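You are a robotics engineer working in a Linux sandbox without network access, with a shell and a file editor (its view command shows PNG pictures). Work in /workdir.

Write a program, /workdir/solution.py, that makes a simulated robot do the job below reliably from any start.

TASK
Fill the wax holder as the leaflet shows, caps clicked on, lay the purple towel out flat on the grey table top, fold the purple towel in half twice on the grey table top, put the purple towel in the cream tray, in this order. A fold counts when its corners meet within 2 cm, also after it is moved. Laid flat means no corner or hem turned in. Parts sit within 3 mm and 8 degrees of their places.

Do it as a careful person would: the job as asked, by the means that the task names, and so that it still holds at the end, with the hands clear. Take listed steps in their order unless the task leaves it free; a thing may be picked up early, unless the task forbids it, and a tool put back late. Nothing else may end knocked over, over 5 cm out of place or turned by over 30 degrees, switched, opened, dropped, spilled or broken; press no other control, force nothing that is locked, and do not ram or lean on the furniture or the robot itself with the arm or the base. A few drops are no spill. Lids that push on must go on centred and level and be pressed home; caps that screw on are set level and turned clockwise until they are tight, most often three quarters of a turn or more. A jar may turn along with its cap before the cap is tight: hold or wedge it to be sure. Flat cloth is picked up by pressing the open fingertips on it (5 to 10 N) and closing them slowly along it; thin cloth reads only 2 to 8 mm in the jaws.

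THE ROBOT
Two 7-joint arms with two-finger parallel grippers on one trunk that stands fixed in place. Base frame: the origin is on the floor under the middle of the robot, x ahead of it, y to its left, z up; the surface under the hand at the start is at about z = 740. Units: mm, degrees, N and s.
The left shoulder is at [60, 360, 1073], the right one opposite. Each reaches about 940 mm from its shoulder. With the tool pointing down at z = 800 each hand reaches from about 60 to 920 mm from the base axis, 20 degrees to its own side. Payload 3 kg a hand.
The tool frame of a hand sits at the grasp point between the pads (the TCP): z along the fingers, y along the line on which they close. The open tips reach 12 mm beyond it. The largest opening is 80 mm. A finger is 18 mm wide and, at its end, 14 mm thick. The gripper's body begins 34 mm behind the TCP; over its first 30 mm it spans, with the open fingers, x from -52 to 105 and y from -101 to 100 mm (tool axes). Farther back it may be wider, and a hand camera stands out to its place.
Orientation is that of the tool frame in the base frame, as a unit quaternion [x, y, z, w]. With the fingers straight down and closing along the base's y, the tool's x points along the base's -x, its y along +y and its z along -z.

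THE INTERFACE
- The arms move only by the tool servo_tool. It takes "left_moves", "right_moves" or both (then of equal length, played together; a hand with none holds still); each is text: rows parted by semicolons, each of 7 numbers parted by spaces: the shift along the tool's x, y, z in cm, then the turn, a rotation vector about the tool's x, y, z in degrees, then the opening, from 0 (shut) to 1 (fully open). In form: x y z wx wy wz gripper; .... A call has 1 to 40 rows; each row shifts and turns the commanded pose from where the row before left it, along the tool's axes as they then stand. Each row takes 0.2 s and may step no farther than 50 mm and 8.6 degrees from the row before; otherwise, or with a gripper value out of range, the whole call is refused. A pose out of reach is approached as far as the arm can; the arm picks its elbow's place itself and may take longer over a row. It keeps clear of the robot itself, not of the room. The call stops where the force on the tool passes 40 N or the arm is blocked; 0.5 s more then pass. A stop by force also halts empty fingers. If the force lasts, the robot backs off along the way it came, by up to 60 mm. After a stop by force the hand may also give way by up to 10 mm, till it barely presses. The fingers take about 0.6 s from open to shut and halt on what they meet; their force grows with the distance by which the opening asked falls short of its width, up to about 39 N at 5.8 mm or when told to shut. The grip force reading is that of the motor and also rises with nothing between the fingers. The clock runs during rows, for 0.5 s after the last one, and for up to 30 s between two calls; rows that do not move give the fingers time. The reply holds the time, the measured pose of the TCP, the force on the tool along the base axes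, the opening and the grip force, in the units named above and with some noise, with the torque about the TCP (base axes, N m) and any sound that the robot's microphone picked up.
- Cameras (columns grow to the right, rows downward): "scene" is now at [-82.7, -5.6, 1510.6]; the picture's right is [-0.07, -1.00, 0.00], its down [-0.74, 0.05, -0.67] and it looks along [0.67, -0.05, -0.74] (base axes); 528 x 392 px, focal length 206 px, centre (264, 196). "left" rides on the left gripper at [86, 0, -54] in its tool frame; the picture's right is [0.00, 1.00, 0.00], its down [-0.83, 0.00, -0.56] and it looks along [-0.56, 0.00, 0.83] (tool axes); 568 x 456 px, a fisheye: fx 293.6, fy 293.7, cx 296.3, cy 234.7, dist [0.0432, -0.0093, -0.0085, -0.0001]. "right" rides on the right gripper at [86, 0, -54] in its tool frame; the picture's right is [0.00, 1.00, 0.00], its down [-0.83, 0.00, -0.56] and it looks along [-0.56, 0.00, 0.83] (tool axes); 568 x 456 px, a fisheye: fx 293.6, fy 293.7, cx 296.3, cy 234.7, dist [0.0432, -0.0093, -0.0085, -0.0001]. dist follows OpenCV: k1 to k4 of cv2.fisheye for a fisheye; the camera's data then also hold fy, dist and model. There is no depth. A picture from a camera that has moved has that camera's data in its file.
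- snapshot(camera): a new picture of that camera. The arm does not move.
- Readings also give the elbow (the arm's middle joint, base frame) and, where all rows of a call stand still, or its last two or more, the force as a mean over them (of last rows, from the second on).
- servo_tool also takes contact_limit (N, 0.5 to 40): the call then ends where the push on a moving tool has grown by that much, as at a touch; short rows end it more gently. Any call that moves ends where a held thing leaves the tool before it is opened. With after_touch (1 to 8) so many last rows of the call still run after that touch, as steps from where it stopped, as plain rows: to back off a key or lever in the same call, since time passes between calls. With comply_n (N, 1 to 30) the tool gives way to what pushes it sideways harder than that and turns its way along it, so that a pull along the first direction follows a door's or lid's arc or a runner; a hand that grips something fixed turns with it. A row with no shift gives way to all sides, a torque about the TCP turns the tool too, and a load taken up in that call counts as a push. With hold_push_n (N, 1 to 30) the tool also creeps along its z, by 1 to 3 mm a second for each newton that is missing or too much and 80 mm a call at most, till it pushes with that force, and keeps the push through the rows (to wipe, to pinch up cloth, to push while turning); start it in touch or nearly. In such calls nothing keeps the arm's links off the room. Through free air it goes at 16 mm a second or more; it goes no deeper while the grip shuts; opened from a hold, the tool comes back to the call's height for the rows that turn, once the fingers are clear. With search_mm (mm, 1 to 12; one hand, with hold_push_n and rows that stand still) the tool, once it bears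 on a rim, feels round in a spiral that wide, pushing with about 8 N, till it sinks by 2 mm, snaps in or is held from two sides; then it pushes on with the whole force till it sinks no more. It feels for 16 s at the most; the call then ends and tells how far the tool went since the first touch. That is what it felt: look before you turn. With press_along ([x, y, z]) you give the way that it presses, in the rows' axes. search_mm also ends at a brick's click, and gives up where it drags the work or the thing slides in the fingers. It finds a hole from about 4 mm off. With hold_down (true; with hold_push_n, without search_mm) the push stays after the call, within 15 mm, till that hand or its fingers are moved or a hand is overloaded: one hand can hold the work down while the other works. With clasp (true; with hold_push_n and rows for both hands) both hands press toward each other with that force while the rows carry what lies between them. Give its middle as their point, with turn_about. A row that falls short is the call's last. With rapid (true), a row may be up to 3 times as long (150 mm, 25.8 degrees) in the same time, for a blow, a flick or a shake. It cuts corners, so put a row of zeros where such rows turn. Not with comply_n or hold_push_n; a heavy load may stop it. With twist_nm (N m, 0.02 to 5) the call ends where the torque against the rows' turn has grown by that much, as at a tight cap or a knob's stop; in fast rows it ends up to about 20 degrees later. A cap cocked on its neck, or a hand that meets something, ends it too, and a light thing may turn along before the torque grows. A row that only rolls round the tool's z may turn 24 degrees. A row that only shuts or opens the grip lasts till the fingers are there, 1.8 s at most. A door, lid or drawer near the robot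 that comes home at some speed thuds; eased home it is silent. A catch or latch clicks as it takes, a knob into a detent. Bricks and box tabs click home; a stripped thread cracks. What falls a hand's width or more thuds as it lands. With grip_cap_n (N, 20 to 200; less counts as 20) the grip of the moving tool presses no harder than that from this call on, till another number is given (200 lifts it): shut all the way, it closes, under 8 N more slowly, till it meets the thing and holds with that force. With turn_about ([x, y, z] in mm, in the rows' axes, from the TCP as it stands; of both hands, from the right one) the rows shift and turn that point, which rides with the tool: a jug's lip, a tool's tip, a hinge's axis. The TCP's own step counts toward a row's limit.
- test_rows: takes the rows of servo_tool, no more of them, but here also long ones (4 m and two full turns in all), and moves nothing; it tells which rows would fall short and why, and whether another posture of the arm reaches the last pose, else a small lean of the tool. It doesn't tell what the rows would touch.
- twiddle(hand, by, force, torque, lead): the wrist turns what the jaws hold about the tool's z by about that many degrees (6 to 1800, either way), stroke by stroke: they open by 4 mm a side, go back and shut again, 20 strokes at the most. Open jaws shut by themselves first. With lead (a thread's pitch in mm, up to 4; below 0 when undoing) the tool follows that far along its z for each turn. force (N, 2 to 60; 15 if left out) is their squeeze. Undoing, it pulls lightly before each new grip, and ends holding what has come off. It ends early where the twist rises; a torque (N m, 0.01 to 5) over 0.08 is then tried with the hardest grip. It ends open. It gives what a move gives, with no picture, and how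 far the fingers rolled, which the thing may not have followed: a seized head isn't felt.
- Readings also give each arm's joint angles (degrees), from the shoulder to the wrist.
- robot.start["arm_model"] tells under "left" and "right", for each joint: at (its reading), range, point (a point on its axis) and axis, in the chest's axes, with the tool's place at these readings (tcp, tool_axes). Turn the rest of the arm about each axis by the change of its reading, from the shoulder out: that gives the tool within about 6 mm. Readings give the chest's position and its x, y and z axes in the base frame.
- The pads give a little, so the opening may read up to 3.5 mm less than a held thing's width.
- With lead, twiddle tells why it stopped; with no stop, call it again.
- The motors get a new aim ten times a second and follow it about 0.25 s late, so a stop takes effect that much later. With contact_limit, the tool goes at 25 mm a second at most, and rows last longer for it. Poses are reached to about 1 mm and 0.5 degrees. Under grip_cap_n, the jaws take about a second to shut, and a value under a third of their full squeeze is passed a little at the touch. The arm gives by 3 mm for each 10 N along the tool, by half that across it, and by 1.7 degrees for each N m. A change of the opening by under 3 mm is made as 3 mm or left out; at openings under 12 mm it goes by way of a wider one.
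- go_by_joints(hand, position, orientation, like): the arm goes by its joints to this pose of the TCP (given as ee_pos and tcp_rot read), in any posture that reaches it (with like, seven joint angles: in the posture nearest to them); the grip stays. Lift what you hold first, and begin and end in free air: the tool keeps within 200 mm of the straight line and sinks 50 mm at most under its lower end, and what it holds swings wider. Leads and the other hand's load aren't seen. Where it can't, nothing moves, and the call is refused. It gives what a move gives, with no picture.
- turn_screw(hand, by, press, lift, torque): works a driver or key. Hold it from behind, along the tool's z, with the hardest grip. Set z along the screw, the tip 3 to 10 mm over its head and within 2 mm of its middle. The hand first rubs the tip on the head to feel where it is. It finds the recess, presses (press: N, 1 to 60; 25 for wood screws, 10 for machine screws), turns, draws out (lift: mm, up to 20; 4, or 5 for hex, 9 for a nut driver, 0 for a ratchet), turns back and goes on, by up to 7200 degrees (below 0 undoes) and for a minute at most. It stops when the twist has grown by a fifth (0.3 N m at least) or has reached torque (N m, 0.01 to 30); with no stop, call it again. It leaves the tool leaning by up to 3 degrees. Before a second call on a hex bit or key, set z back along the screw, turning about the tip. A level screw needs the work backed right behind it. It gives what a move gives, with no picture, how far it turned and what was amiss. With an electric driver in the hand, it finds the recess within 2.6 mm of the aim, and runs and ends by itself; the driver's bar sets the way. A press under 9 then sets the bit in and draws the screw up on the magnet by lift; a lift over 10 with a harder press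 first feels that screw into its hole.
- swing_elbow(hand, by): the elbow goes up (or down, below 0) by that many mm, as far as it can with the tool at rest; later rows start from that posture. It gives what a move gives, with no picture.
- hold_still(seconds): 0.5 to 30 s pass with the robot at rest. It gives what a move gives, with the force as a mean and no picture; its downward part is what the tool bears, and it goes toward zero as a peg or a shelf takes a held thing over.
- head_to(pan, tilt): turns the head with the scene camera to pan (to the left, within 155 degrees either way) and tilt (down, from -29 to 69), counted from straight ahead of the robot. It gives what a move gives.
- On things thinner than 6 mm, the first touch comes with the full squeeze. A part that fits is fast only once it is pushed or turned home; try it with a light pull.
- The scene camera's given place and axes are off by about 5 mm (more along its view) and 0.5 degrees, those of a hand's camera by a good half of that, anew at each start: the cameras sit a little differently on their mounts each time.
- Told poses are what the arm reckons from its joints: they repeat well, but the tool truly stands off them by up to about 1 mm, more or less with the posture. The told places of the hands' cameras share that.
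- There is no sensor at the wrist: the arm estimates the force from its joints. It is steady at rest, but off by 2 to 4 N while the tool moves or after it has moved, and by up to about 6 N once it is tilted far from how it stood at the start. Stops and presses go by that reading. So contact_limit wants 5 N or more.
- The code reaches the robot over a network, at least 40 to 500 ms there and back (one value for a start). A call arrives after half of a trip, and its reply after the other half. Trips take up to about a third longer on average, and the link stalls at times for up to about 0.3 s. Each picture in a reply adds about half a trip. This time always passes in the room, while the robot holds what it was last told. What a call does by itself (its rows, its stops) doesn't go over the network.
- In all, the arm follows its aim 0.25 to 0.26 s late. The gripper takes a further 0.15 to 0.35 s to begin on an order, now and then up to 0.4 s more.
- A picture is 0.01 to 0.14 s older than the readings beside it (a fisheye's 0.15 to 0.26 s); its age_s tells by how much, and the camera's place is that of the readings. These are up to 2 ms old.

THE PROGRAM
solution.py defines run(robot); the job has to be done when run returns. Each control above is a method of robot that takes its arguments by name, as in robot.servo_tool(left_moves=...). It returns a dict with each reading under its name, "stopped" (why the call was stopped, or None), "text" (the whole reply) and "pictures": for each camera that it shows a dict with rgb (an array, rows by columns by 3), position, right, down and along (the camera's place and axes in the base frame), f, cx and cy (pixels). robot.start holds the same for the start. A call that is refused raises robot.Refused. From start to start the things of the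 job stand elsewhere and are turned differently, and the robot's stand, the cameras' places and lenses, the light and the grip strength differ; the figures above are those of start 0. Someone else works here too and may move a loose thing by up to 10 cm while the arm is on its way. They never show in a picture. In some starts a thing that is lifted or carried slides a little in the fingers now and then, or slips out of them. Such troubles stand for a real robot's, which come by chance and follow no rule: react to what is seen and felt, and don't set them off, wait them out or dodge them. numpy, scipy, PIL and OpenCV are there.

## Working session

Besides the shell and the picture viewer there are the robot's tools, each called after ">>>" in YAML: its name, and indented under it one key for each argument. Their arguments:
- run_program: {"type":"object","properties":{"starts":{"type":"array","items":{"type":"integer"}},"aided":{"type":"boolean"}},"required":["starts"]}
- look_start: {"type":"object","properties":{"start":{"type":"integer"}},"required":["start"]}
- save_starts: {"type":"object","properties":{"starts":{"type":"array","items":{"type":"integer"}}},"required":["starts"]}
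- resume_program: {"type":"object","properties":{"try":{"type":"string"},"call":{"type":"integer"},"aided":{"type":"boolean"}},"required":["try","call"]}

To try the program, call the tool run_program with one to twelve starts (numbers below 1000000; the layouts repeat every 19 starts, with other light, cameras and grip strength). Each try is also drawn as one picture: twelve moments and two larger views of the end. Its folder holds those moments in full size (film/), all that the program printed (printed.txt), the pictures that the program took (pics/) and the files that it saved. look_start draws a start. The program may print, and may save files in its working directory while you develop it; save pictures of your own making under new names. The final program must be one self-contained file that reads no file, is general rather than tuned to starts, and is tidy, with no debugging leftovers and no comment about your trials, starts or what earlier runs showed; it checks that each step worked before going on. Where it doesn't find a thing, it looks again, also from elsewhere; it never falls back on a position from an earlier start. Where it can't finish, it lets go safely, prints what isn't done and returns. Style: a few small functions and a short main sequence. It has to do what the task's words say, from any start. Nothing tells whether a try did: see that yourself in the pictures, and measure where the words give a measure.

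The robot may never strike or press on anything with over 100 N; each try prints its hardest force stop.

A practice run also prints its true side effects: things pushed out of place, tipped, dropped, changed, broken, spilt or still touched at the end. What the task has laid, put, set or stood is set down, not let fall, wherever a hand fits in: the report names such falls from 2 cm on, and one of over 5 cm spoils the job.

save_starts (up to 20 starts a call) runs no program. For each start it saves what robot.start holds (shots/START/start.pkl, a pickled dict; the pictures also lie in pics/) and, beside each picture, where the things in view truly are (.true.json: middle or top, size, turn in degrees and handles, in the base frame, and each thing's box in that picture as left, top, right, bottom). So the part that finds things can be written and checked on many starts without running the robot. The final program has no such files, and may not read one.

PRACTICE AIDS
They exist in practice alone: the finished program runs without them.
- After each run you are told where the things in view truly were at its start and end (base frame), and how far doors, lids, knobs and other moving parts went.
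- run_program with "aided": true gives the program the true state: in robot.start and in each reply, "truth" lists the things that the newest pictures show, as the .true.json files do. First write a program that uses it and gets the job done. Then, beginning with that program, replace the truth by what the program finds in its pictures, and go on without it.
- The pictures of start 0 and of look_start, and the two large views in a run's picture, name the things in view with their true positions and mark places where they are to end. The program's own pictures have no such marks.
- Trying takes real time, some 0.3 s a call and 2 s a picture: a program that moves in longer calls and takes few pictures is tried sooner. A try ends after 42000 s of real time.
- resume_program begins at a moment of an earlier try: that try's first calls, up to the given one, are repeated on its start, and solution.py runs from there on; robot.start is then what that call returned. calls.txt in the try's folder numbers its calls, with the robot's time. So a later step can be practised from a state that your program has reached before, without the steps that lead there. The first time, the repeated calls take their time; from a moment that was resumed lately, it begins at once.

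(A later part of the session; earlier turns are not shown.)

```bash
cd /workdir; cat src/c_vision.py src/d_plan.py
```

```text
# ---------------------------------------------------------------- seeing

# Middle of the hue, its tolerance and the least saturation.
HUES = {"yellow": (42, 13, 0.62), "wood": (30, 14, 0.33), "pink": (344, 20, 0.25),
        "green": (132, 35, 0.25), "blue": (210, 20, 0.25), "purple": (268, 26, 0.18)}
LIT_FROM_ABOVE = ("white", "dark")
CELL = 4.0
GRID = np.stack(np.meshgrid(np.arange(140, 1200, CELL), np.arange(-700, 800, CELL), indexing="ij"), -1)
LEVELS = (8, 22, 40, 62, 88)
ON_TABLE = np.array([30, 30, 0, 0, 0, 30])
MOUNT_SLACK = np.array([3, 3, 6, 0.3, 0.3, 0.3])


def sample(image, pixels):
    flat = pixels.reshape(-1, pixels.shape[-2], 2).astype(np.float32)
    values = cv2.remap(image, flat, None, cv2.INTER_LINEAR, borderMode=cv2.BORDER_REPLICATE)
    return values.reshape(pixels.shape[:-1] + image.shape[2:])


def light_of(rgb):
    """The colour cast of a picture and the brightness of what is grey in it."""
    pixels, cast = rgb[::3, ::3][rgb[::3, ::3].max(2) > 45], 1
    hues = pixels / pixels.mean(1, keepdims=True)
    for tolerance in (0.24, 0.18, 0.14):
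        spread = np.ptp(hues / cast, axis=1)
        grey = spread < max(tolerance, np.percentile(spread, 20))
        cast = np.median(hues[grey], axis=0)
    return cast, np.median(pixels[grey])


class View:
    """A picture from a hand's camera; mount is the correction of the camera's told place."""

    def __init__(self, picture, tool, opening, mount):
        self.lens, self.tool, self.mount, self.maps = picture, tool, mount, {}
        axes = np.array([picture["right"], picture["down"], picture["along"]], float)
        self.told = Pose(np.array(picture["position"], float), Rotation.from_matrix(axes.T))
        self.hand = [block(low - [1, 1, 0], high + 1) for low, high in [BODY[0], *fingers(opening + 2)]]
        rgb = picture["rgb"].astype(np.float32)
        soft = cv2.GaussianBlur(rgb, (0, 0), 0.9)
        cast, self.level = light_of(soft)
        self.rgb, self.soft = rgb / cast, soft / cast

    def camera(self, change=np.zeros(6)):
        return self.told * nudge(self.mount + change)

    def project(self, points, change=np.zeros(6)):
        local = self.camera(change).inv().apply(points)
        radius = np.hypot(local[..., 0], local[..., 1]) + 1e-9
        angle = np.arctan2(radius, local[..., 2]).clip(max=1.3)
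        scale = angle * np.polyval([*self.lens["dist"][::-1], 1], angle ** 2) / radius
        focal, centre = [self.lens["f"], self.lens["fy"]], [self.lens["cx"], self.lens["cy"]]
        return local[..., :2] * scale[..., None] * focal + centre

    def sees(self, points, things=()):
        """Whether each point is in the picture and hidden neither by the hand nor by the things."""
        pixels, eye = self.project(points), self.camera().pos
        seen = ((pixels > 5) & (pixels < np.array(self.rgb.shape[1::-1]) - 6)).all(1)
        seen &= np.linalg.norm(pixels - [self.lens["cx"], self.lens["cy"]], axis=1) < 1.03 * self.lens["f"]
        for solids, pose in [(self.hand, self.tool)] + [(kind.solids, pose) for kind, pose in things]:
            into = pose.inv()
            for solid in solids:
                seen[seen] = ~solid.blocks(into.apply(eye), into.apply(points[seen]))
        return seen

    def likeness(self, colour):
        """How much each pixel has of a colour: about 0 on the table and 1 on a thing of that colour."""
        if colour not in self.maps:
            low, high = self.soft.min(2), self.soft.max(2)
            if colour in ("dark", "shaded"):
                value = -np.log(high + 8) / 0.45
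            elif colour == "rim":
                value = cv2.morphologyEx(np.log(high + 8), cv2.MORPH_TOPHAT, np.ones((7, 7))) / 0.2 - 0.2
            elif colour == "grey":
                value = (high - low < 0.1 * high + 2) & (abs(np.log((high + 1) / self.level) + 0.1) < 0.5)
            elif colour == "white":
                around = cv2.medianBlur(high.clip(0, 255).astype(np.uint8), 131)
                value = (np.log((low + 8) / (np.minimum(around, self.level) + 8)) / 0.45).clip(0)
            else:
                middle, tolerance, least = HUES[colour]
                hue = cv2.cvtColor(self.soft, cv2.COLOR_RGB2HSV)[..., 0]
                value = (2.5 * (1 - abs(wrap(hue - middle)) / tolerance)).clip(0, 1)
                value *= (((high - low) / (high + 4) - least) / 0.2 + 0.5).clip(0, 1)
            self.maps[colour] = value.astype(np.float32)
        return self.maps[colour]

    def level_plane(self, grid, height):
        """Where a grid's points at a height above the table are in the picture, and which are seen."""
        key = (*grid[0, 0], height)
        if key not in self.maps:
            points = np.dstack([grid, np.full(grid.shape[:2], TABLE + height)])
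            seen = self.sees(points[1::3, 1::3].reshape(-1, 3)).reshape(points[1::3, 1::3].shape[:2])
            seen = cv2.resize(seen.astype(np.uint8), grid.shape[1::-1], interpolation=cv2.INTER_NEAREST)
            self.maps[key] = self.project(points), seen
        return self.maps[key]


def evidence(views, colour, height):
    """The mean likeness that the views give to the grid's points at a height."""
    total, count = 0, 0
    for view in views:
        pixels, seen = view.level_plane(GRID, height)
        total, count = total + seen * sample(view.likeness(colour), pixels).clip(max=1.4), count + seen
    return (total / np.maximum(count, 1.5)).astype(np.float32)


def outline_in(view, solid, pose, things):
    """The marks on a solid's outline that a view shows, and the outward direction at each in the picture."""
    eye = pose.inv().apply(view.camera().pos)
    shown = solid.normals @ eye > solid.offsets
    if solid.colour in LIT_FROM_ABOVE:
        shown &= pose.rot.apply(solid.normals)[:, 2] > 0.3
    if solid.colour == "rim":
        shown &= solid.normals[:, 2] < -0.9
    first, second = shown[solid.faces].T
    chosen = np.flatnonzero(first != second)
    chosen = chosen[view.sees(pose.apply(solid.marks[chosen]), things)]
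    marks, faces = solid.marks[chosen], solid.faces[chosen]
    one, other = solid.normals[faces[:, 0]], solid.normals[faces[:, 1]]
    run = np.cross(one, other) * np.where(first[chosen], 1, -1)[:, None]
    along = view.project(pose.apply(marks + run)) - view.project(pose.apply(marks))
    return marks, along[:, ::-1] * [-1, 1] / np.linalg.norm(along, axis=1)[:, None]


def find_edges(view, colour, pixels, outward, reach):
    """Look along the outward directions for where a colour ends: how far off, and how plainly."""
    steps = np.arange(-reach - 2.5, reach + 2.6, 0.5)
    line = pixels[:, None] + steps[:, None] * outward[:, None]
    likeness = sample(view.likeness(colour), line)
    drop = (likeness[:, 1:-9] - likeness[:, 9:-1] + likeness[:, 3:-7] - likeness[:, 7:-3]) / 1.7
    drop = abs(drop) if colour == "shaded" else likeness[:, 5:-5] / 2 if colour == "rim" else drop
    best = (drop * (1 - 0.4 * (steps[5:-5] / reach) ** 2)).argmax(1)
    index = np.arange(len(best))
    window = sample(view.rgb, line)[index[:, None], best[:, None] + np.arange(11)]
    inside, outside = window[:, :2].mean(1, keepdims=True), window[:, -2:].mean(1, keepdims=True)
    share = ((window - outside) * (inside - outside)).sum(2) / (((inside - outside) ** 2).sum(2) + 1e-6)
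    off = steps[best + 5] + (share.sum(1) / 2 - 2.75).clip(-2, 2) * (colour != "rim")
    return off, (drop[index, best] / 0.4 - 0.25).clip(0, 1)


def matches(views, kind, pose, things, reach):
    """For each view and solid: its marks, their outward directions, the edges found and their weights."""
    found = []
    for view, solid in product(views, [solid for solid in kind.solids if solid.colour]):
        marks, outward = outline_in(view, solid, pose, [(kind, pose), *things])
        if len(marks):
            pixels = view.project(pose.apply(marks))
            off, weight = find_edges(view, solid.colour, pixels, outward, reach)
            found.append((view, marks, outward, pixels + off[:, None] * outward, weight))
    return found


def misses(found, pose, change=np.zeros(6)):
    return np.concatenate([((view.project(pose.apply(marks), change) - edges) * outward).sum(1)
                           for view, marks, outward, edges, _ in found])


Fit = namedtuple("Fit", "pose score seen")


def fit(views, kind, pose, things=(), slack=ON_TABLE, frame=None, reaches=(12, 8, 4, 2), calibrate=False):
    """Draw a thing's pose to the edges in the views, within the slack along and about a frame's axes.

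    The score is the share of its visible outline that meets an edge; seen counts the marks on that outline.
    """
    frame = frame or Pose(pose.apply(kind.middle), about("z", 0))
    slack = np.r_[slack, MOUNT_SLACK * calibrate]
    free, state, local = np.flatnonzero(slack), np.zeros(12), frame.inv() * pose

    def moved(by):
        return frame * nudge(by[:6]) * local

    for reach in reaches:
        found = matches(views, kind, moved(state), things, reach)
        if not found:
            return Fit(pose, 0.0, 0)
        plain = np.concatenate([match[-1] for match in found])
        miss = misses(found, moved(state), state[6:])
        slopes = np.array([misses(found, moved(state + step), (state + step)[6:]) - miss
                           for step in 0.1 * np.eye(12)[free]]).T / 0.1
        step, firmness = np.zeros(len(free)), 1 / slack[free] ** 2
        for spread in reach * np.array([1, 0.5, 0.25, 0.25]):
            weight = plain / (1 + ((miss + slopes @ step) / spread) ** 2) / max(spread, 1.5) ** 2
            step = -np.linalg.solve(slopes.T * weight @ slopes + np.diag(firmness),
                                    slopes.T * weight @ miss + firmness * state[free])
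        state[free] += step
    if calibrate:
        views[0].mount += state[6:]
    return Fit(moved(state), np.mean(plain * np.exp(-((miss + slopes @ step) / 1.6) ** 2)), len(plain))


def largest_patch(mask, grid):
    """The outline of the largest patch in a mask, as points of the mask's grid."""
    opened = cv2.morphologyEx(mask.astype(np.uint8), cv2.MORPH_OPEN, np.ones((3, 3)))
    outlines = cv2.findContours(opened, cv2.RETR_EXTERNAL, cv2.CHAIN_APPROX_NONE)[0]
    cells = max(outlines, key=cv2.contourArea, default=np.zeros((1, 1, 2), int))[:, 0]
    return grid[cells[:, 1], cells[:, 0]]


def table_corner(views):
    """The x of the table's near edge and the y of its left edge."""
    def first_step(grey):
        steps = [grey[i:i + 20].mean() / 2 + grey[i:i + 4].mean() - grey[i - 4:i].mean() for i in range(4, 130)]
        return 4 + int(np.argmax(steps))

    grey = evidence(views, "grey", 0)
    row = first_step(grey[:, abs(GRID[0, :, 1] - 200) < 250].mean(1))
    return GRID[row, -1 - first_step(grey[row + 10:row + 80, ::-1].mean(0))] + [-CELL / 2, CELL / 2]


def guesses(views, kind, rest, room, count):
    """The likeliest poses of a thing that rests in a given way, where there is room for it."""
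    body = kind.solids[0]
    top = rest.apply(body.corners)[:, 2].max() - TABLE
    heights = [h for h in LEVELS if h < top]
    if body.colour in ("white", "rim"):
        heights = heights[-1:] if top < 50 else heights[:1]
    half = int(np.linalg.norm(rest.apply(kind.skin)[:, :2], axis=1).max() / CELL) + 4
    patch = np.stack(np.mgrid[-half:half + 1, -half:half + 1], -1) * CELL
    layers, upright = [evidence(views, body.colour, h) for h in heights], rest.tilt() < 1
    if not (upright or kind.hollow):  # its label may lie on top
        layers = [np.maximum(layer, 2 * evidence(views, "white", h).clip(max=1) - 1) for layer, h in zip(layers, heights)]
    yaws = np.arange(-90, 90, 4 if half > 25 else 15)
    if kind is LEAFLET or kind.round and upright:
        yaws = np.arange(-20, 21, 2) if kind is LEAFLET else [0]
    scores = np.zeros((len(yaws), *GRID.shape[:2]), np.float32)
    for (i, yaw), (height, layer) in product(enumerate(yaws), zip(heights, layers)):
        points = np.dstack([patch, np.full(patch.shape[:2], TABLE + height)])
        shape = (body.depth((standing(0, 0, yaw, 0) * rest).inv().apply(points)) > 0).astype(np.uint8)
        inner, outer = shape - cv2.erode(shape, np.ones((7, 7))), cv2.dilate(shape, np.ones((7, 7))) - shape
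        if kind is LEAFLET:
            inner[half:], outer[half:] = 0, 0
        if body.colour == "rim":
            inner = cv2.morphologyEx(shape, cv2.MORPH_GRADIENT, np.ones((3, 3)))
            outer += shape - inner
        scores[i] += cv2.filter2D(layer, -1, inner / inner.sum() - outer / outer.sum()) / len(heights)
    best = scores.max(0) * (room > 0.45 * np.ptp(rest.apply(body.corners)[:, :2], axis=0).min())
    peaks = np.argwhere((best == ndimage.maximum_filter(best, 9)) & (best > max(0.08, best.max() / 3)))
    turns = (0, 180) if body.colour == "wood" or not upright else (0,) if len(yaws) != 12 else (0, 30, -30, 90)
    for (i, j), turn in product(sorted(peaks, key=lambda peak: -best[tuple(peak)])[:count], turns):
        yield standing(*GRID[i, j], yaws[scores[:, i, j].argmax()] + turn, 0) * rest


def room_on_table(corner, things):
    """For each cell of the grid, how far it is from the table's edges and from the things."""
    area = (abs(GRID - corner - TABLE_SIZE * [0.5, -0.5]) < TABLE_SIZE / 2 + 10).all(2).astype(np.uint8)
    for kind, pose in things:
        cells = (pose.apply(kind.skin)[:, 1::-1] - GRID[0, 0, ::-1]) / CELL
        cv2.fillConvexPoly(area, cv2.convexHull(np.round(cells).astype(np.int32)), 0)
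    return ndimage.distance_transform_edt(area).astype(np.float32) * CELL


def search(views, kind, corner, things=(), count=3):
    """The best fit of a thing that lies anywhere on the table, clear of the other things."""
    room = room_on_table(corner, things)
    fits = [fit(views, kind, pose, things, reaches=(12, 8, 4))
            for rest in kind.rests for pose in guesses(views, kind, rest, room, count)]
    fits = [found for found in fits if found.seen >= 20
            and sample(room, (found.pose.apply([kind.middle])[:, 1::-1] - GRID[0, 0, ::-1]) / CELL) > 5]
    fits = sorted(fits, key=lambda found: -found.score)[:4]
    fits = [fit(views, kind, found.pose, things, reaches=(6, 3, 2)) for found in fits]
    return max(fits, key=lambda found: found.score, default=Fit(None, 0.0, 0))


# ---------------------------------------------------------------- planning

Grip = namedtuple("Grip", "cost tool width side")


def corners_of(boxes):
    return np.array([corner for low, high in boxes for corner in product(*zip(low, high))])


def gap(boxes, points):
    """The least distance from the boxes to the points."""
    points = points[(points ** 2).sum(1) < 260 ** 2]
    outside = np.maximum(boxes[:, None, 0] - points, points - boxes[:, None, 1]).clip(0)
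    return np.sqrt((outside ** 2).sum(-1).min(initial=1e4))


def ranked(options):
    return sorted((option for option in options if np.isfinite(option[0])), key=lambda option: option[0])


def strain(hand, tool):
    """How awkward a pose of the tool is for the arm; infinite where it is out of reach."""
    wrist, out = wrist_of(hand, tool), unit(at(tool.pos - SHOULDER[hand], 0))
    roll = lean_and_yaw(hand, *tool)[1] - heading(out) + 45 * SIDE[hand]
    cramped = max(0, 255 - np.linalg.norm(wrist[:2]))
    if wrist @ out < 170 or not LEAST_REACH < np.linalg.norm(wrist) < 716 or abs(roll) > 158:
        return np.inf
    stretched = max(0, np.linalg.norm(wrist) - 680)
    return stretched + cramped ** 2 / 40 + max(0, abs(roll) + cramped - 120) / 2 + abs(roll) / 50


@lru_cache
def ways_to_hold(kind):
    """Grips in a part's own frame, from its top and, for a cap, from its open end too."""
    found = []
    for side, height, tilt in product((0,) if kind.round else (0, 90), kind.grips, range(-180, 180, 5)):
        if abs(tilt) <= 65 or kind.hollow and abs(tilt) >= 120:
            outline = [solid for solid in kind.solids if solid.foot < height - 8][-1].outline
            width = np.ptp(outline[:, int(side == 0)])
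            tool = Pose((height if abs(tilt) < 90 else kind.height - height) * UP, facing(side, tilt))
            skin = tool.inv().apply(kind.skin)
            if gap(BODY, skin) > 2.5 and gap(fingers(width + 2), skin) > 0.3:
                found.append(Grip(abs(wrap(tilt, 180)) + 1.5 * (height - kind.grips[0]), tool, width, side))
    return found


class Space:
    """The room that a hand has among obstacles, which are given as points."""

    def __init__(self, hand, obstacles):
        self.hand, self.obstacles = hand, obstacles

    def cost(self, tool, opening):
        """The cost of a pose of the hand; infinite where it can't be there."""
        cost = strain(self.hand, tool)
        if np.isinf(cost) or tool.apply(corners_of(fingers(opening)))[:, 2].min() < TABLE + 1:
            return np.inf
        room = min(tool.apply(corners_of(BODY))[:, 2].min() - TABLE,
                   gap(np.concatenate([BODY, fingers(opening)]), tool.inv().apply(self.obstacles)))
        return np.inf if room < 3 else cost + 60 * np.exp(-room / 8)

    def grips(self, kind, pose):
        """For each way to hold a part, the easiest pose of the tool that takes it where it is."""
        turned = [pose * standing(0, 0, spin, 0) for spin in kind.spins]
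        if kind.round and pose.tilt() > 45 and pose.tilt() < 135:
            turned = [one for one in turned if abs(one.rot.apply([0, 1, 0])[2]) < 0.05]
        for grip in ways_to_hold(kind):
            options = []
            for tool in (one * grip.tool for one in turned):
                if tool.tilt() < 119 or abs(tool.rot.apply([0, 1, 0])[2]) > 0.05:
                    continue
                lift = max(0, TABLE + 2.5 - tool.apply(corners_of(fingers(grip.width)))[:, 2].min(),
                           TABLE + 5 - tool.apply(corners_of(BODY))[:, 2].min())
                if lift < (5 if pose.tilt() < 45 else 9):
                    cost = grip.cost + self.cost(tool.raised(lift), grip.width + 14) + 2 * lift
                    options.append(grip._replace(cost=cost, tool=tool.raised(lift)))
            yield from ranked(options)[:1]

    def seatings(self, kind, held, width, seat):
        """Poses of the tool that put a held part on its seat, the easiest first."""
        tools = [seat * standing(0, 0, spin, 0) * held.inv() for spin in kind.spins]
        return ranked((self.cost(tool, width + 8), tool) for tool in tools if tool.tilt() > 110)

    def set_downs(self, kind, held, width, spots):
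        """Poses of the tool that stand a held part on the table, or lay it down if it is held upside down."""
        rest = kind.rests[int(held.tilt() < 90)]
        turns = [rest.rot * about("z", spin) * held.rot.inv() for spin in kind.spins]
        level = min(turns, key=lambda rot: 3 * abs(rot.apply([0, 1, 0])[2]) + rot.apply(UP)[2])
        if abs(level.apply([0, 1, 0])[2]) > 0.15:
            return []
        tilt = np.degrees(np.arctan2(-level.apply([1, 0, 0])[2], -level.apply(UP)[2]))
        depth, _, height = np.ptp((facing(0, tilt) * held.rot).apply(kind.skin), axis=0)
        settles = 0.6 * heading([height, depth]) * kind.hollow  # from this lean a cap drops level by itself
        options = []
        for spot, yaw, lean in product(spots, range(0, 360, 45), {0, settles / 2, settles}):
            tool = Pose(0 * UP, facing(yaw, tilt - lean * np.sign(tilt)))
            points = (tool * held).apply(kind.skin)
            tool = Pose(at(spot - points.mean(0)[:2], TABLE - points[:, 2].min()), tool.rot)
            options.append((self.cost(tool, width + 20) + lean + abs(tilt) / 2, tool))
        return ranked(options)

    def eased(self, tool):
        """The pose shifted toward or away from the shoulder, to where the arm turns the hand freely."""
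        out = (tool.pos - SHOULDER[self.hand]) * [1, 1, 0]
        reach = np.linalg.norm(out)
        return Pose(tool.pos + out * (np.clip(reach, 400, 620) / reach - 1), tool.rot)

    def route(self, start, end, load=None):
        """Ways from one pose to another: up, across above all parts and clear of the obstacles, and down.

        The load is given as points in the tool frame; it is allowed to hang lower than it was gripped.
        """
        boxes = np.array([*BODY, *fingers(80)] + ([] if load is None else [[load.min(0), load.max(0)]]))
        stops = [start, self.eased(start), self.eased(end), end]
        poses = path(self.hand, Way(*start), [Way(*stop) for stop in stops], 25, 12)
        hang = min(pose.rot.apply(corners_of(boxes))[:, 2].min() for pose in poses) - 25 * (load is not None)
        lowest = max(ABOVE_PARTS - hang, start.pos[2], end.pos[2])
        for height in np.arange(lowest, max(lowest + 1, 1250), 15):
            frames = (Pose(at(pose.pos, height), pose.rot) for pose in poses)
            if all(gap(boxes, frame.inv().apply(self.obstacles)) > 10 for frame in frames):
                break
        return [Way(at(stop.pos, height), stop.rot) for stop in stops] + [Way(*end)]
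```

```bash
cd /workdir; cat src/e_holder.py src/g_main.py
```

```text
# ---------------------------------------------------------------- the table

# Where the hands look over the table from: x, y, yaw and tilt.
STATIONS = [(540, 330, 0, -15), (720, 380, 0, -10), (680, 200, -90, -15), (700, 300, -170, -20),
            (560, 520, -90, -15), (500, 120, -30, -15), (640, -20, -30, -10), (800, 150, -20, 0)]
Hold = namedtuple("Hold", "hand part pose width side first_seen")


class Part:
    def __init__(self, kind, seat):
        self.kind, self.seat = kind, standing(seat[0], seat[1], 0, seat[2])
        self.pose, self.placed, self.snapped = None, False, not kind.hollow


class Bench:
    """What is known of the things on the table, and the one hand that works among them at a time."""

    def __init__(self, rig):
        self.rig, self.hand = rig, "right"
        self.parts = [Part(*step) for step in STEPS]
        self.corner = self.holder = self.leaflet = self.tray = self.hold = self.towel = self.place = None
        self.cloth, self.views = np.zeros((0, 3)), []

    def tool(self):
        return self.rig.tool(self.hand)

    def load(self):
        """The kind and the pose in the tool frame of what the working hand holds, as a list."""
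        return [(self.hold.part.kind, self.hold.pose)] if self.hold and self.hold.hand == self.hand else []

    def things(self, without=()):
        found = [(HOLDER, self.holder), (LEAFLET, self.leaflet), (TRAY, self.tray)]
        for part in self.parts:
            pose = self.holder * part.seat if part.placed else part.pose
            found.append((part.kind, None if part in without else pose))
        return [(kind, pose) for kind, pose in found if pose is not None and kind not in without]

    def in_view(self, without=()):
        """The things that may hide something in a picture, the held part too."""
        return self.things(without) + [(kind, self.tool() * pose) for kind, pose in self.load()]

    def space(self, without=(), hand=None):
        points = [pose.apply(kind.skin) for kind, pose in self.things(without)]
        return Space(hand or self.hand, np.concatenate([self.cloth, *points]))

    def filled_holder(self):
        return Kind("holder", HOLDER.solids + [solid.shifted(part.seat.pos) for part in self.parts if part.placed
                                               for solid in part.kind.solids])

    def base_of(self, part):
        """The part that a cap goes on."""
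        return next((other for other in self.parts[:self.parts.index(part)]
                     if np.allclose(other.seat.pos[:2], part.seat.pos[:2])), None)

    def route_to(self, end):
        return self.space().route(self.tool(), end, *[pose.apply(kind.skin) for kind, pose in self.load()])

    def move(self, ways, **limits):
        arrived = self.rig.move({self.hand: ways}, **limits)
        if self.load() and self.rig.width(self.hand) < 5:
            self.hold = None
            self.rig.wait(3)
            raise Surprise("the part slipped out")
        return arrived

    def follow(self, ways, **limits):
        if not self.move(ways, **limits):
            raise Surprise("the hand did not arrive")

    def rise(self):
        self.move([Way(self.tool().pos + 30 * UP)], step=8)
        self.move([Way(at(self.tool().pos, max(self.tool().pos[2], ABOVE_PARTS + 25)))])

    def park(self):
        self.move(self.route_to(Pose(np.array([480.0, 520 * SIDE[self.hand], HIGH]), facing()))[:-1])
        if not self.load():
            self.rig.unwind(self.hand)

    def use(self, hand):
        """Give the table to one hand; the other waits at its side."""
        if hand != self.hand:
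            self.park()
            self.hand = hand
        if self.rig.wound(hand) and not self.load():
            self.park()

    def look_from(self, tool):
        """A picture from a pose, or from above it where there is no room."""
        ways = self.route_to(tool)[:None if self.space().cost(tool, 80) < 25 else -1]
        self.move([ways[0], ways[1]._replace(opening=None if self.load() else 80), *ways[2:]])
        return self.rig.look(self.hand)

    def views_from(self, stations, height=HIGH):
        return [self.look_from(Pose(at(place, height), facing(yaw, tilt))) for *place, yaw, tilt in stations]


def calibrated(views, holder, things=(), slack=ON_TABLE):
    """Learn how a camera sits on its hand from its views of the holder; return the holder's pose."""
    for _ in range(3):
        holder, score, _ = fit(views, HOLDER, holder, things, slack, calibrate=True)
    if score > 0.5:
        return holder
    views[0].mount[:] = 0


def calibrate_right(bench):
    for height in (950, 1000, HIGH):
        bench.use("right")
        out = (bench.holder.pos - SHOULDER["right"]) * [1, 1, 0]
        short = max(150, np.linalg.norm(out) - 700)
        x, y, _ = bench.holder.pos - short * unit(out)
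        tilt = heading([height - 720, short + 86]) - 48
        views = bench.views_from([(x, y, heading(out) + turn, tilt) for turn in (-55, 0, 55)], height)
        if calibrated(views, bench.holder, bench.things([HOLDER]), np.zeros(6)):
            return
        survey(bench)
    raise Failed("the right hand's camera does not show the holder")


def find_tray(bench):
    """Find the tray by its light floor and its rim."""
    bench.use("right")
    x, views = max(bench.corner[0] + 230, 440), []
    for y in (-380, -260, -500):
        views += bench.views_from([(x, y, 0, -25), (x - 40, y + 50, 90, -25)])
        light = evidence(views, "white", 4) * (room_on_table(bench.corner, bench.things([TRAY])) > 24)
        outline = largest_patch(light > 0.35 * ndimage.uniform_filter(light, 25).max(), GRID)
        middle, sides, yaw = cv2.minAreaRect(outline.astype(np.float32))
        found = fit(views, TRAY, standing(*middle, wrap(yaw + 90 * (sides[0] < sides[1]), 180)))
        if np.allclose(sorted(sides), [215, 260], atol=40) and found.score > 0.25:
            bench.tray = found.pose
            return
    raise Failed("the tray can't be found")


def survey(bench, calibrate=False):
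    """Find the holder and all things round it afresh, from more places if one of them is missing."""
    bench.use("left")
    for stations in (STATIONS[:4], STATIONS, STATIONS[3:]):
        views = bench.views_from(stations)
        missing = find_fixtures(bench, views)
        if calibrate and not missing:
            x, y = max(bench.holder.pos[0], 420), bench.holder.pos[1]
            near = bench.views_from([(x, y, -120, -10), (x, y, -10, -10)], ABOVE_PARTS + 15)
            bench.holder = calibrated(views + near, bench.holder)
        missing = missing or ("holder" if bench.holder is None else find_parts(bench, views))
        if not missing:
            return
    raise Failed("the %s can't be found" % missing)


def find_fixtures(bench, views):
    """Find the table's edge, the towel, the leaflet and the holder; name what is missing."""
    if bench.corner is None:
        bench.corner = table_corner(views)
    bench.cloth = np.concatenate([
        np.insert(GRID[::3, ::3][evidence(views, "purple", height)[::3, ::3] > 0.6], 2, TABLE + height, axis=1)
        for height in LEVELS[:4]])
    leaflet, holder = search(views, LEAFLET, bench.corner, count=5), search(views, bench.filled_holder(), bench.corner)
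    if leaflet.score > 0.25:
        bench.leaflet = leaflet.pose
    if holder.score > 0.35:
        bench.holder = holder.pose
    return "holder" if holder.score <= 0.35 else "leaflet" if bench.leaflet is None else None


def find_parts(bench, views):
    """Find the loose parts, the tall ones first; name one that is missing."""
    loose = [part for part in bench.parts if not part.placed and not (bench.hold and bench.hold.part is part)]
    for part in loose:
        part.pose = None
    for part in sorted(loose[::-1], key=lambda part: -part.kind.height):
        found = search(views, part.kind, bench.corner, bench.things())
        if found.score > (0.55 if part.kind.hollow else 0.4):
            part.pose = found.pose
    if loose and loose[0].pose is None and not bench.hold:
        loose[0].placed = on_its_seat(bench, loose[0], views)
    return next((part.kind.name for part in loose if part.pose is None and not part.placed), None)


def on_its_seat(bench, part, views):
    """Whether the views show the part where it belongs."""
    seat, kind = bench.holder * part.seat, part.kind.in_shade
    found = fit(views, kind, seat, bench.things([part]), slack=[1, 1, 2, 1, 1, 1])
    off = (seat.inv() * found.pose).apply(kind.middle) - kind.middle
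    return found.score > 0.3 and np.linalg.norm(off) < 4


# ---------------------------------------------------------------- the holder

def free_spots(bench, part, hand):
    """A few roomy places on the table within easy reach of the left hand and of the given one."""
    room = room_on_table(bench.corner, bench.things([part]))
    room = np.minimum(room, cKDTree(np.r_[bench.cloth[:, :2], [[0, 0]]]).query(GRID)[0])
    awkward = sum(abs(np.linalg.norm(GRID - SHOULDER[one][:2], axis=2) - 560).clip(130) for one in ("left", hand))
    worth = room.clip(max=120) + room / 100 - awkward / 3
    peaks = np.argwhere((worth == ndimage.maximum_filter(worth, 15)) & (room > 45))
    return [GRID[tuple(peak)] for peak in sorted(peaks, key=lambda peak: -worth[tuple(peak)])[:3]]


def best_hand(bench, part):
    """The hand that reaches a part's seat most easily, and at what cost."""
    options = []
    for hand, extra in (("left", 0), ("right", 45)):
        space, seat = bench.space([part, bench.base_of(part)], hand), bench.holder * part.seat
        for grip in ways_to_hold(part.kind):
            if not grip.side and grip.cost + extra < min(options, default=[150])[0]:
                seatings = space.seatings(part.kind, grip.tool.inv(), grip.width, seat)
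                options += [(grip.cost + cost + extra, hand) for cost, _ in seatings[:1]]
    return min(options, default=(np.inf, "left"))


def placings(bench, part, held, width, side, spots, detour):
    """Where the tool can leave a held part: on its seat or, dearer, on the table for a better grip."""
    seats = [] if side else bench.space([part, bench.base_of(part)]).seatings(
        part.kind, held, width, bench.holder * part.seat)
    tables = bench.space([part]).set_downs(part.kind, held, width, spots)
    return [(cost, tool, True) for cost, tool in seats[:3]] + [(cost + detour, tool, False) for cost, tool in tables[:2]]


def choose_grip(bench, part):
    """The easiest grip with which an arm can also go on to put the part down."""
    least, seater = best_hand(bench, part)
    if np.isinf(least):
        raise Failed("the place of the %s can't be reached" % part.kind.name)
    spots = free_spots(bench, part, seater)[:1 if part.pose.tilt() < 45 else 3]
    for hand in sorted(SIDE, key=lambda hand: hand != seater):
        grips, plans = ranked(bench.space([part], hand).grips(part.kind, part.pose)), []
        if grips:
            bench.use(hand)
        for grip in grips:
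            options = placings(bench, part, grip.tool.inv() * part.pose, grip.width, grip.side, spots, least + 110)
            plans += [(grip.cost + cost, grip, tool) for cost, tool, _ in options]
        for _, grip, tool in ranked(plans)[:40]:
            load = (grip.tool.inv() * part.pose).apply(part.kind.skin)
            if bench.rig.can(hand, bench.route_to(grip.tool) + bench.space([part]).route(grip.tool, tool, load)):
                return grip
    raise Failed("the %s can't be reached" % part.kind.name)


def held_pose(view, kind, pose):
    """A gripped part's pose in the tool frame, as the hand's camera sees it."""
    found = fit([view], kind.in_shade, view.tool * pose, slack=[0.5, 0.5, 0.5, 0, 0, 0], reaches=(6, 3, 2))
    return view.tool.inv() * found.pose


def slide_of(view, kind, pose):
    """How far a gripped part has slid from a pose, down or along the fingers, in the tool frame."""
    start = view.tool * pose
    fits = [fit([view], kind.in_shade, frame * nudge([0, 0, by, 0, 0, 0]) * frame.inv() * start,
                slack=[0.1, 0.1, 1, 0, 0, 0], frame=frame, reaches=(4, 2))
            for frame in (Pose(start.pos, DOWN), view.tool) for by in range(0, 31, 3)]
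    best = max(fits, key=lambda found: found.score)
    slide = view.tool.rot.inv().apply(best.pose.pos - start.pos)
    return slide * (best.score > fits[0].score + 0.1 or np.linalg.norm(fits[0].pose.pos - best.pose.pos) < 2)


def pick_up(bench, part):
    grip = choose_grip(bench, part)
    rig, hand, kind = bench.rig, bench.hand, part.kind
    top = part.pose.apply(kind.skin)[:, 2].max()
    ways = bench.route_to(grip.tool.raised(top + 30 - grip.tool.pos[2]))
    bench.follow([ways[0], ways[1]._replace(opening=grip.width + 14), *ways[2:]])
    turnable = not kind.round or 45 < part.pose.tilt() < 135
    found = fit([rig.look(hand)], kind, part.pose, bench.things([part]), slack=[5, 5, 0, 0, 0, 5 * turnable])
    if found.score < 0.3 or np.linalg.norm(found.pose.pos - part.pose.pos) > 8:
        raise Surprise("the %s is not where it was" % kind.name)
    aim = found.pose * part.pose.inv() * grip.tool
    bench.follow([Way(at(aim.pos, rig.pos(hand)[2]), aim.rot), Way(aim.pos)], contact_limit=8)
    rig.stay([hand], 0)
    if abs(rig.width(hand) - grip.width) > 4:
        rig.stay([hand], grip.width + 14)
        raise Surprise("the %s is not in the jaws" % kind.name)
    view = rig.look(hand)
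    off = aim.inv() * view.tool
    held = (aim * nudge(np.r_[off.pos, off.rot.as_rotvec(degrees=True)] * [1, 0, 1, 0, 1, 0])).inv() * found.pose
    bench.hold = Hold(hand, part, held, grip.width, grip.side, held_pose(view, kind, held))
    part.pose = None


def note_sliding(bench, view):
    hold = bench.hold
    slide = slide_of(view, hold.part.kind, hold.first_seen)
    if np.linalg.norm(slide) > 2:
        shift = Pose(slide, Rotation.identity())
        bench.hold = hold._replace(pose=shift * hold.pose, first_seen=shift * hold.first_seen)


def let_go(bench, room):
    bench.rig.stay([bench.hand], bench.hold.width + room)
    bench.hold = None
    bench.rise()


def set_on_table(bench, tool):
    bench.follow(bench.route_to(tool.raised(25)))
    bench.move([Way(*tool.raised(-5))], step=3, contact_limit=6)
    let_go(bench, 20)


def seen_seat(bench, part, view):
    """Where the part is to go, from a close view of the holder and, for a cap, of the part below it."""
    found = fit([view], HOLDER, bench.holder, bench.in_view([HOLDER]), slack=[5, 5, 0, 0, 0, 3])
    if found.seen > 15:
        if found.score < 0.4 or np.linalg.norm(found.pose.pos - bench.holder.pos) > 10:
            raise Surprise("the holder is not where it was")
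        bench.holder = found.pose
    base = bench.base_of(part)
    if not base:
        return bench.holder * part.seat
    below = fit([view], base.kind, bench.holder * base.seat, bench.in_view([base]),
                slack=[0.3, 0.3, 0, 0, 0, 0.5], reaches=(4, 2))
    return below.pose * base.seat.inv() * part.seat


def aim_at(seat, hold, tool):
    """The pose of the tool, turned as little as may be, that puts the held part on the seat."""
    spin = heading((seat.inv() * tool * hold.pose).rot.apply([1, 0, 0]))
    return seat * standing(0, 0, spin if hold.part.kind.round else spin - wrap(spin, 180), 0) * hold.pose.inv()


def lower_in(bench, part, tool):
    """Lower the held part onto its seat, trying a little aside where it meets a rim."""
    rig, base = bench.rig, bench.base_of(part)
    rim = (base.seat.pos[2] + base.kind.height if base else HOLDER.height) - part.seat.pos[2]
    for aside in ((0, 0), (0, 0), (1.6, 0), (-1.6, 0), (0, 1.6), (0, -1.6), (3.2, 0), (-3.2, 0)):
        bench.follow([Way(*tool.raised(rim + 6))], step=15)
        tool = aim_at(seen_seat(bench, part, rig.look(bench.hand)), bench.hold, tool)
        aim = Pose(tool.pos + about("z", heading(tool.rot.apply([1, 0, 0]))).apply([*aside, 0]), tool.rot)
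        bench.follow([Way(*aim.raised(rim + 4))])
        bench.move([Way(*aim.raised(-2))], step=3, contact_limit=9)
        if bench.tool().pos[2] < tool.pos[2] + (rim - 4 if base else 8):
            return
        bench.move([Way(at(bench.tool().pos, tool.pos[2] + rim + 35))], step=10)
        note_sliding(bench, rig.look(bench.hand))
        tool = aim_at(bench.holder * part.seat, bench.hold, tool)
    raise Surprise("the %s does not go in" % part.kind.name)


def press(bench, force):
    """Press straight down; tell whether a cap snapped home."""
    snapped = bench.rig.heard("snap")
    bench.rig.stay([bench.hand], rows=8, hold_push_n=force, press_along=bench.tool().rot.inv().apply(-UP).tolist())
    return snapped or bench.rig.heard("snap")


def put_down(bench):
    """Put the held part on its seat or, where this grip does not allow that, on the table."""
    hand, part, held, width, side, _ = bench.hold
    bench.use(hand)
    least, seater = best_hand(bench, part)
    options = ranked(placings(bench, part, held, width, side, free_spots(bench, part, seater), min(least, 150) + 110))
    tool, seated = next(((tool, seated) for _, tool, seated in options if bench.rig.can(hand, bench.route_to(tool))),
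                        (None, False))
    if tool is None:
        raise Failed("there is no place for the %s" % part.kind.name)
    bench.follow(bench.route_to(tool)[:-1])
    view = bench.rig.look(hand)
    note_sliding(bench, view)
    if not seated:
        set_on_table(bench, (tool * held * bench.hold.pose.inv()))
        return survey(bench)
    lower_in(bench, part, aim_at(seen_seat(bench, part, view), bench.hold, tool))
    part.snapped = part.snapped or press(bench, 26)
    let_go(bench, 8)
    part.placed = on_its_seat(bench, part, [bench.rig.look(hand)]) or not part.snapped
    if not part.placed:
        raise Surprise("the %s does not sit right" % part.kind.name)


def press_cap_home(bench, part):
    """Press a cap that sits loose with the shut fingertips, till it snaps or is felt to be home."""
    bench.use(best_hand(bench, part)[1])
    seat = bench.holder * part.seat
    tips = Pose((part.kind.height + 12) * UP, facing())
    for _, tool in bench.space([part, bench.base_of(part)]).seatings(part.kind, tips.inv(), 0, seat)[:1]:
        ways = bench.route_to(tool.raised(30))
        bench.follow([ways[0], ways[1]._replace(opening=0), *ways[2:]])
        bench.move([Way(*tool.raised(-4))], step=3, contact_limit=6)
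        part.snapped = press(bench, 30)
        bench.rise()
    part.placed = on_its_seat(bench, part, [bench.look_from(bench.tool())])
    if not part.placed:
        raise Surprise("the %s does not sit right" % part.kind.name)


def fill_holder(bench):
    for part in bench.parts:
        lost = False
        for _ in range(12):
            try:
                if lost:
                    lost = survey(bench)
                if not part.placed:
                    if not bench.hold:
                        pick_up(bench, part)
                    put_down(bench)
                if part.placed and not part.snapped:
                    press_cap_home(bench, part)
            except Surprise as surprise:
                print("looking again:", surprise)
                lost = True
            if part.placed and part.snapped:
                break
        else:
            raise Failed("the %s is not in its place" % part.kind.name)


# ---------------------------------------------------------------- the job

def leave(bench):
    """Put down what is still held and take both hands clear."""
    with looking_again():
        if bench.hold:
            bench.use(bench.hold.hand)
            for spot in free_spots(bench, bench.hold.part, bench.hand)[:1]:
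                set_on_table(bench, Pose(at(spot, TABLE), bench.tool().rot))
        lay_down(bench)
        for hand in SIDE:
            step_aside(bench, hand)


def run(robot):
    bench = Bench(Rig(robot))
    to_do = ["fill the wax holder", "lay out and fold the towel and put it in the tray"]
    try:
        survey(bench, calibrate=True)
        calibrate_right(bench)
        find_tray(bench)
        fill_holder(bench)
        del to_do[0]
        put_towel_away(bench)
        print("done")
    except (Failed, Surprise) as trouble:
        print("%s; not done: %s" % (trouble, "; ".join(to_do)))
    leave(bench)
```

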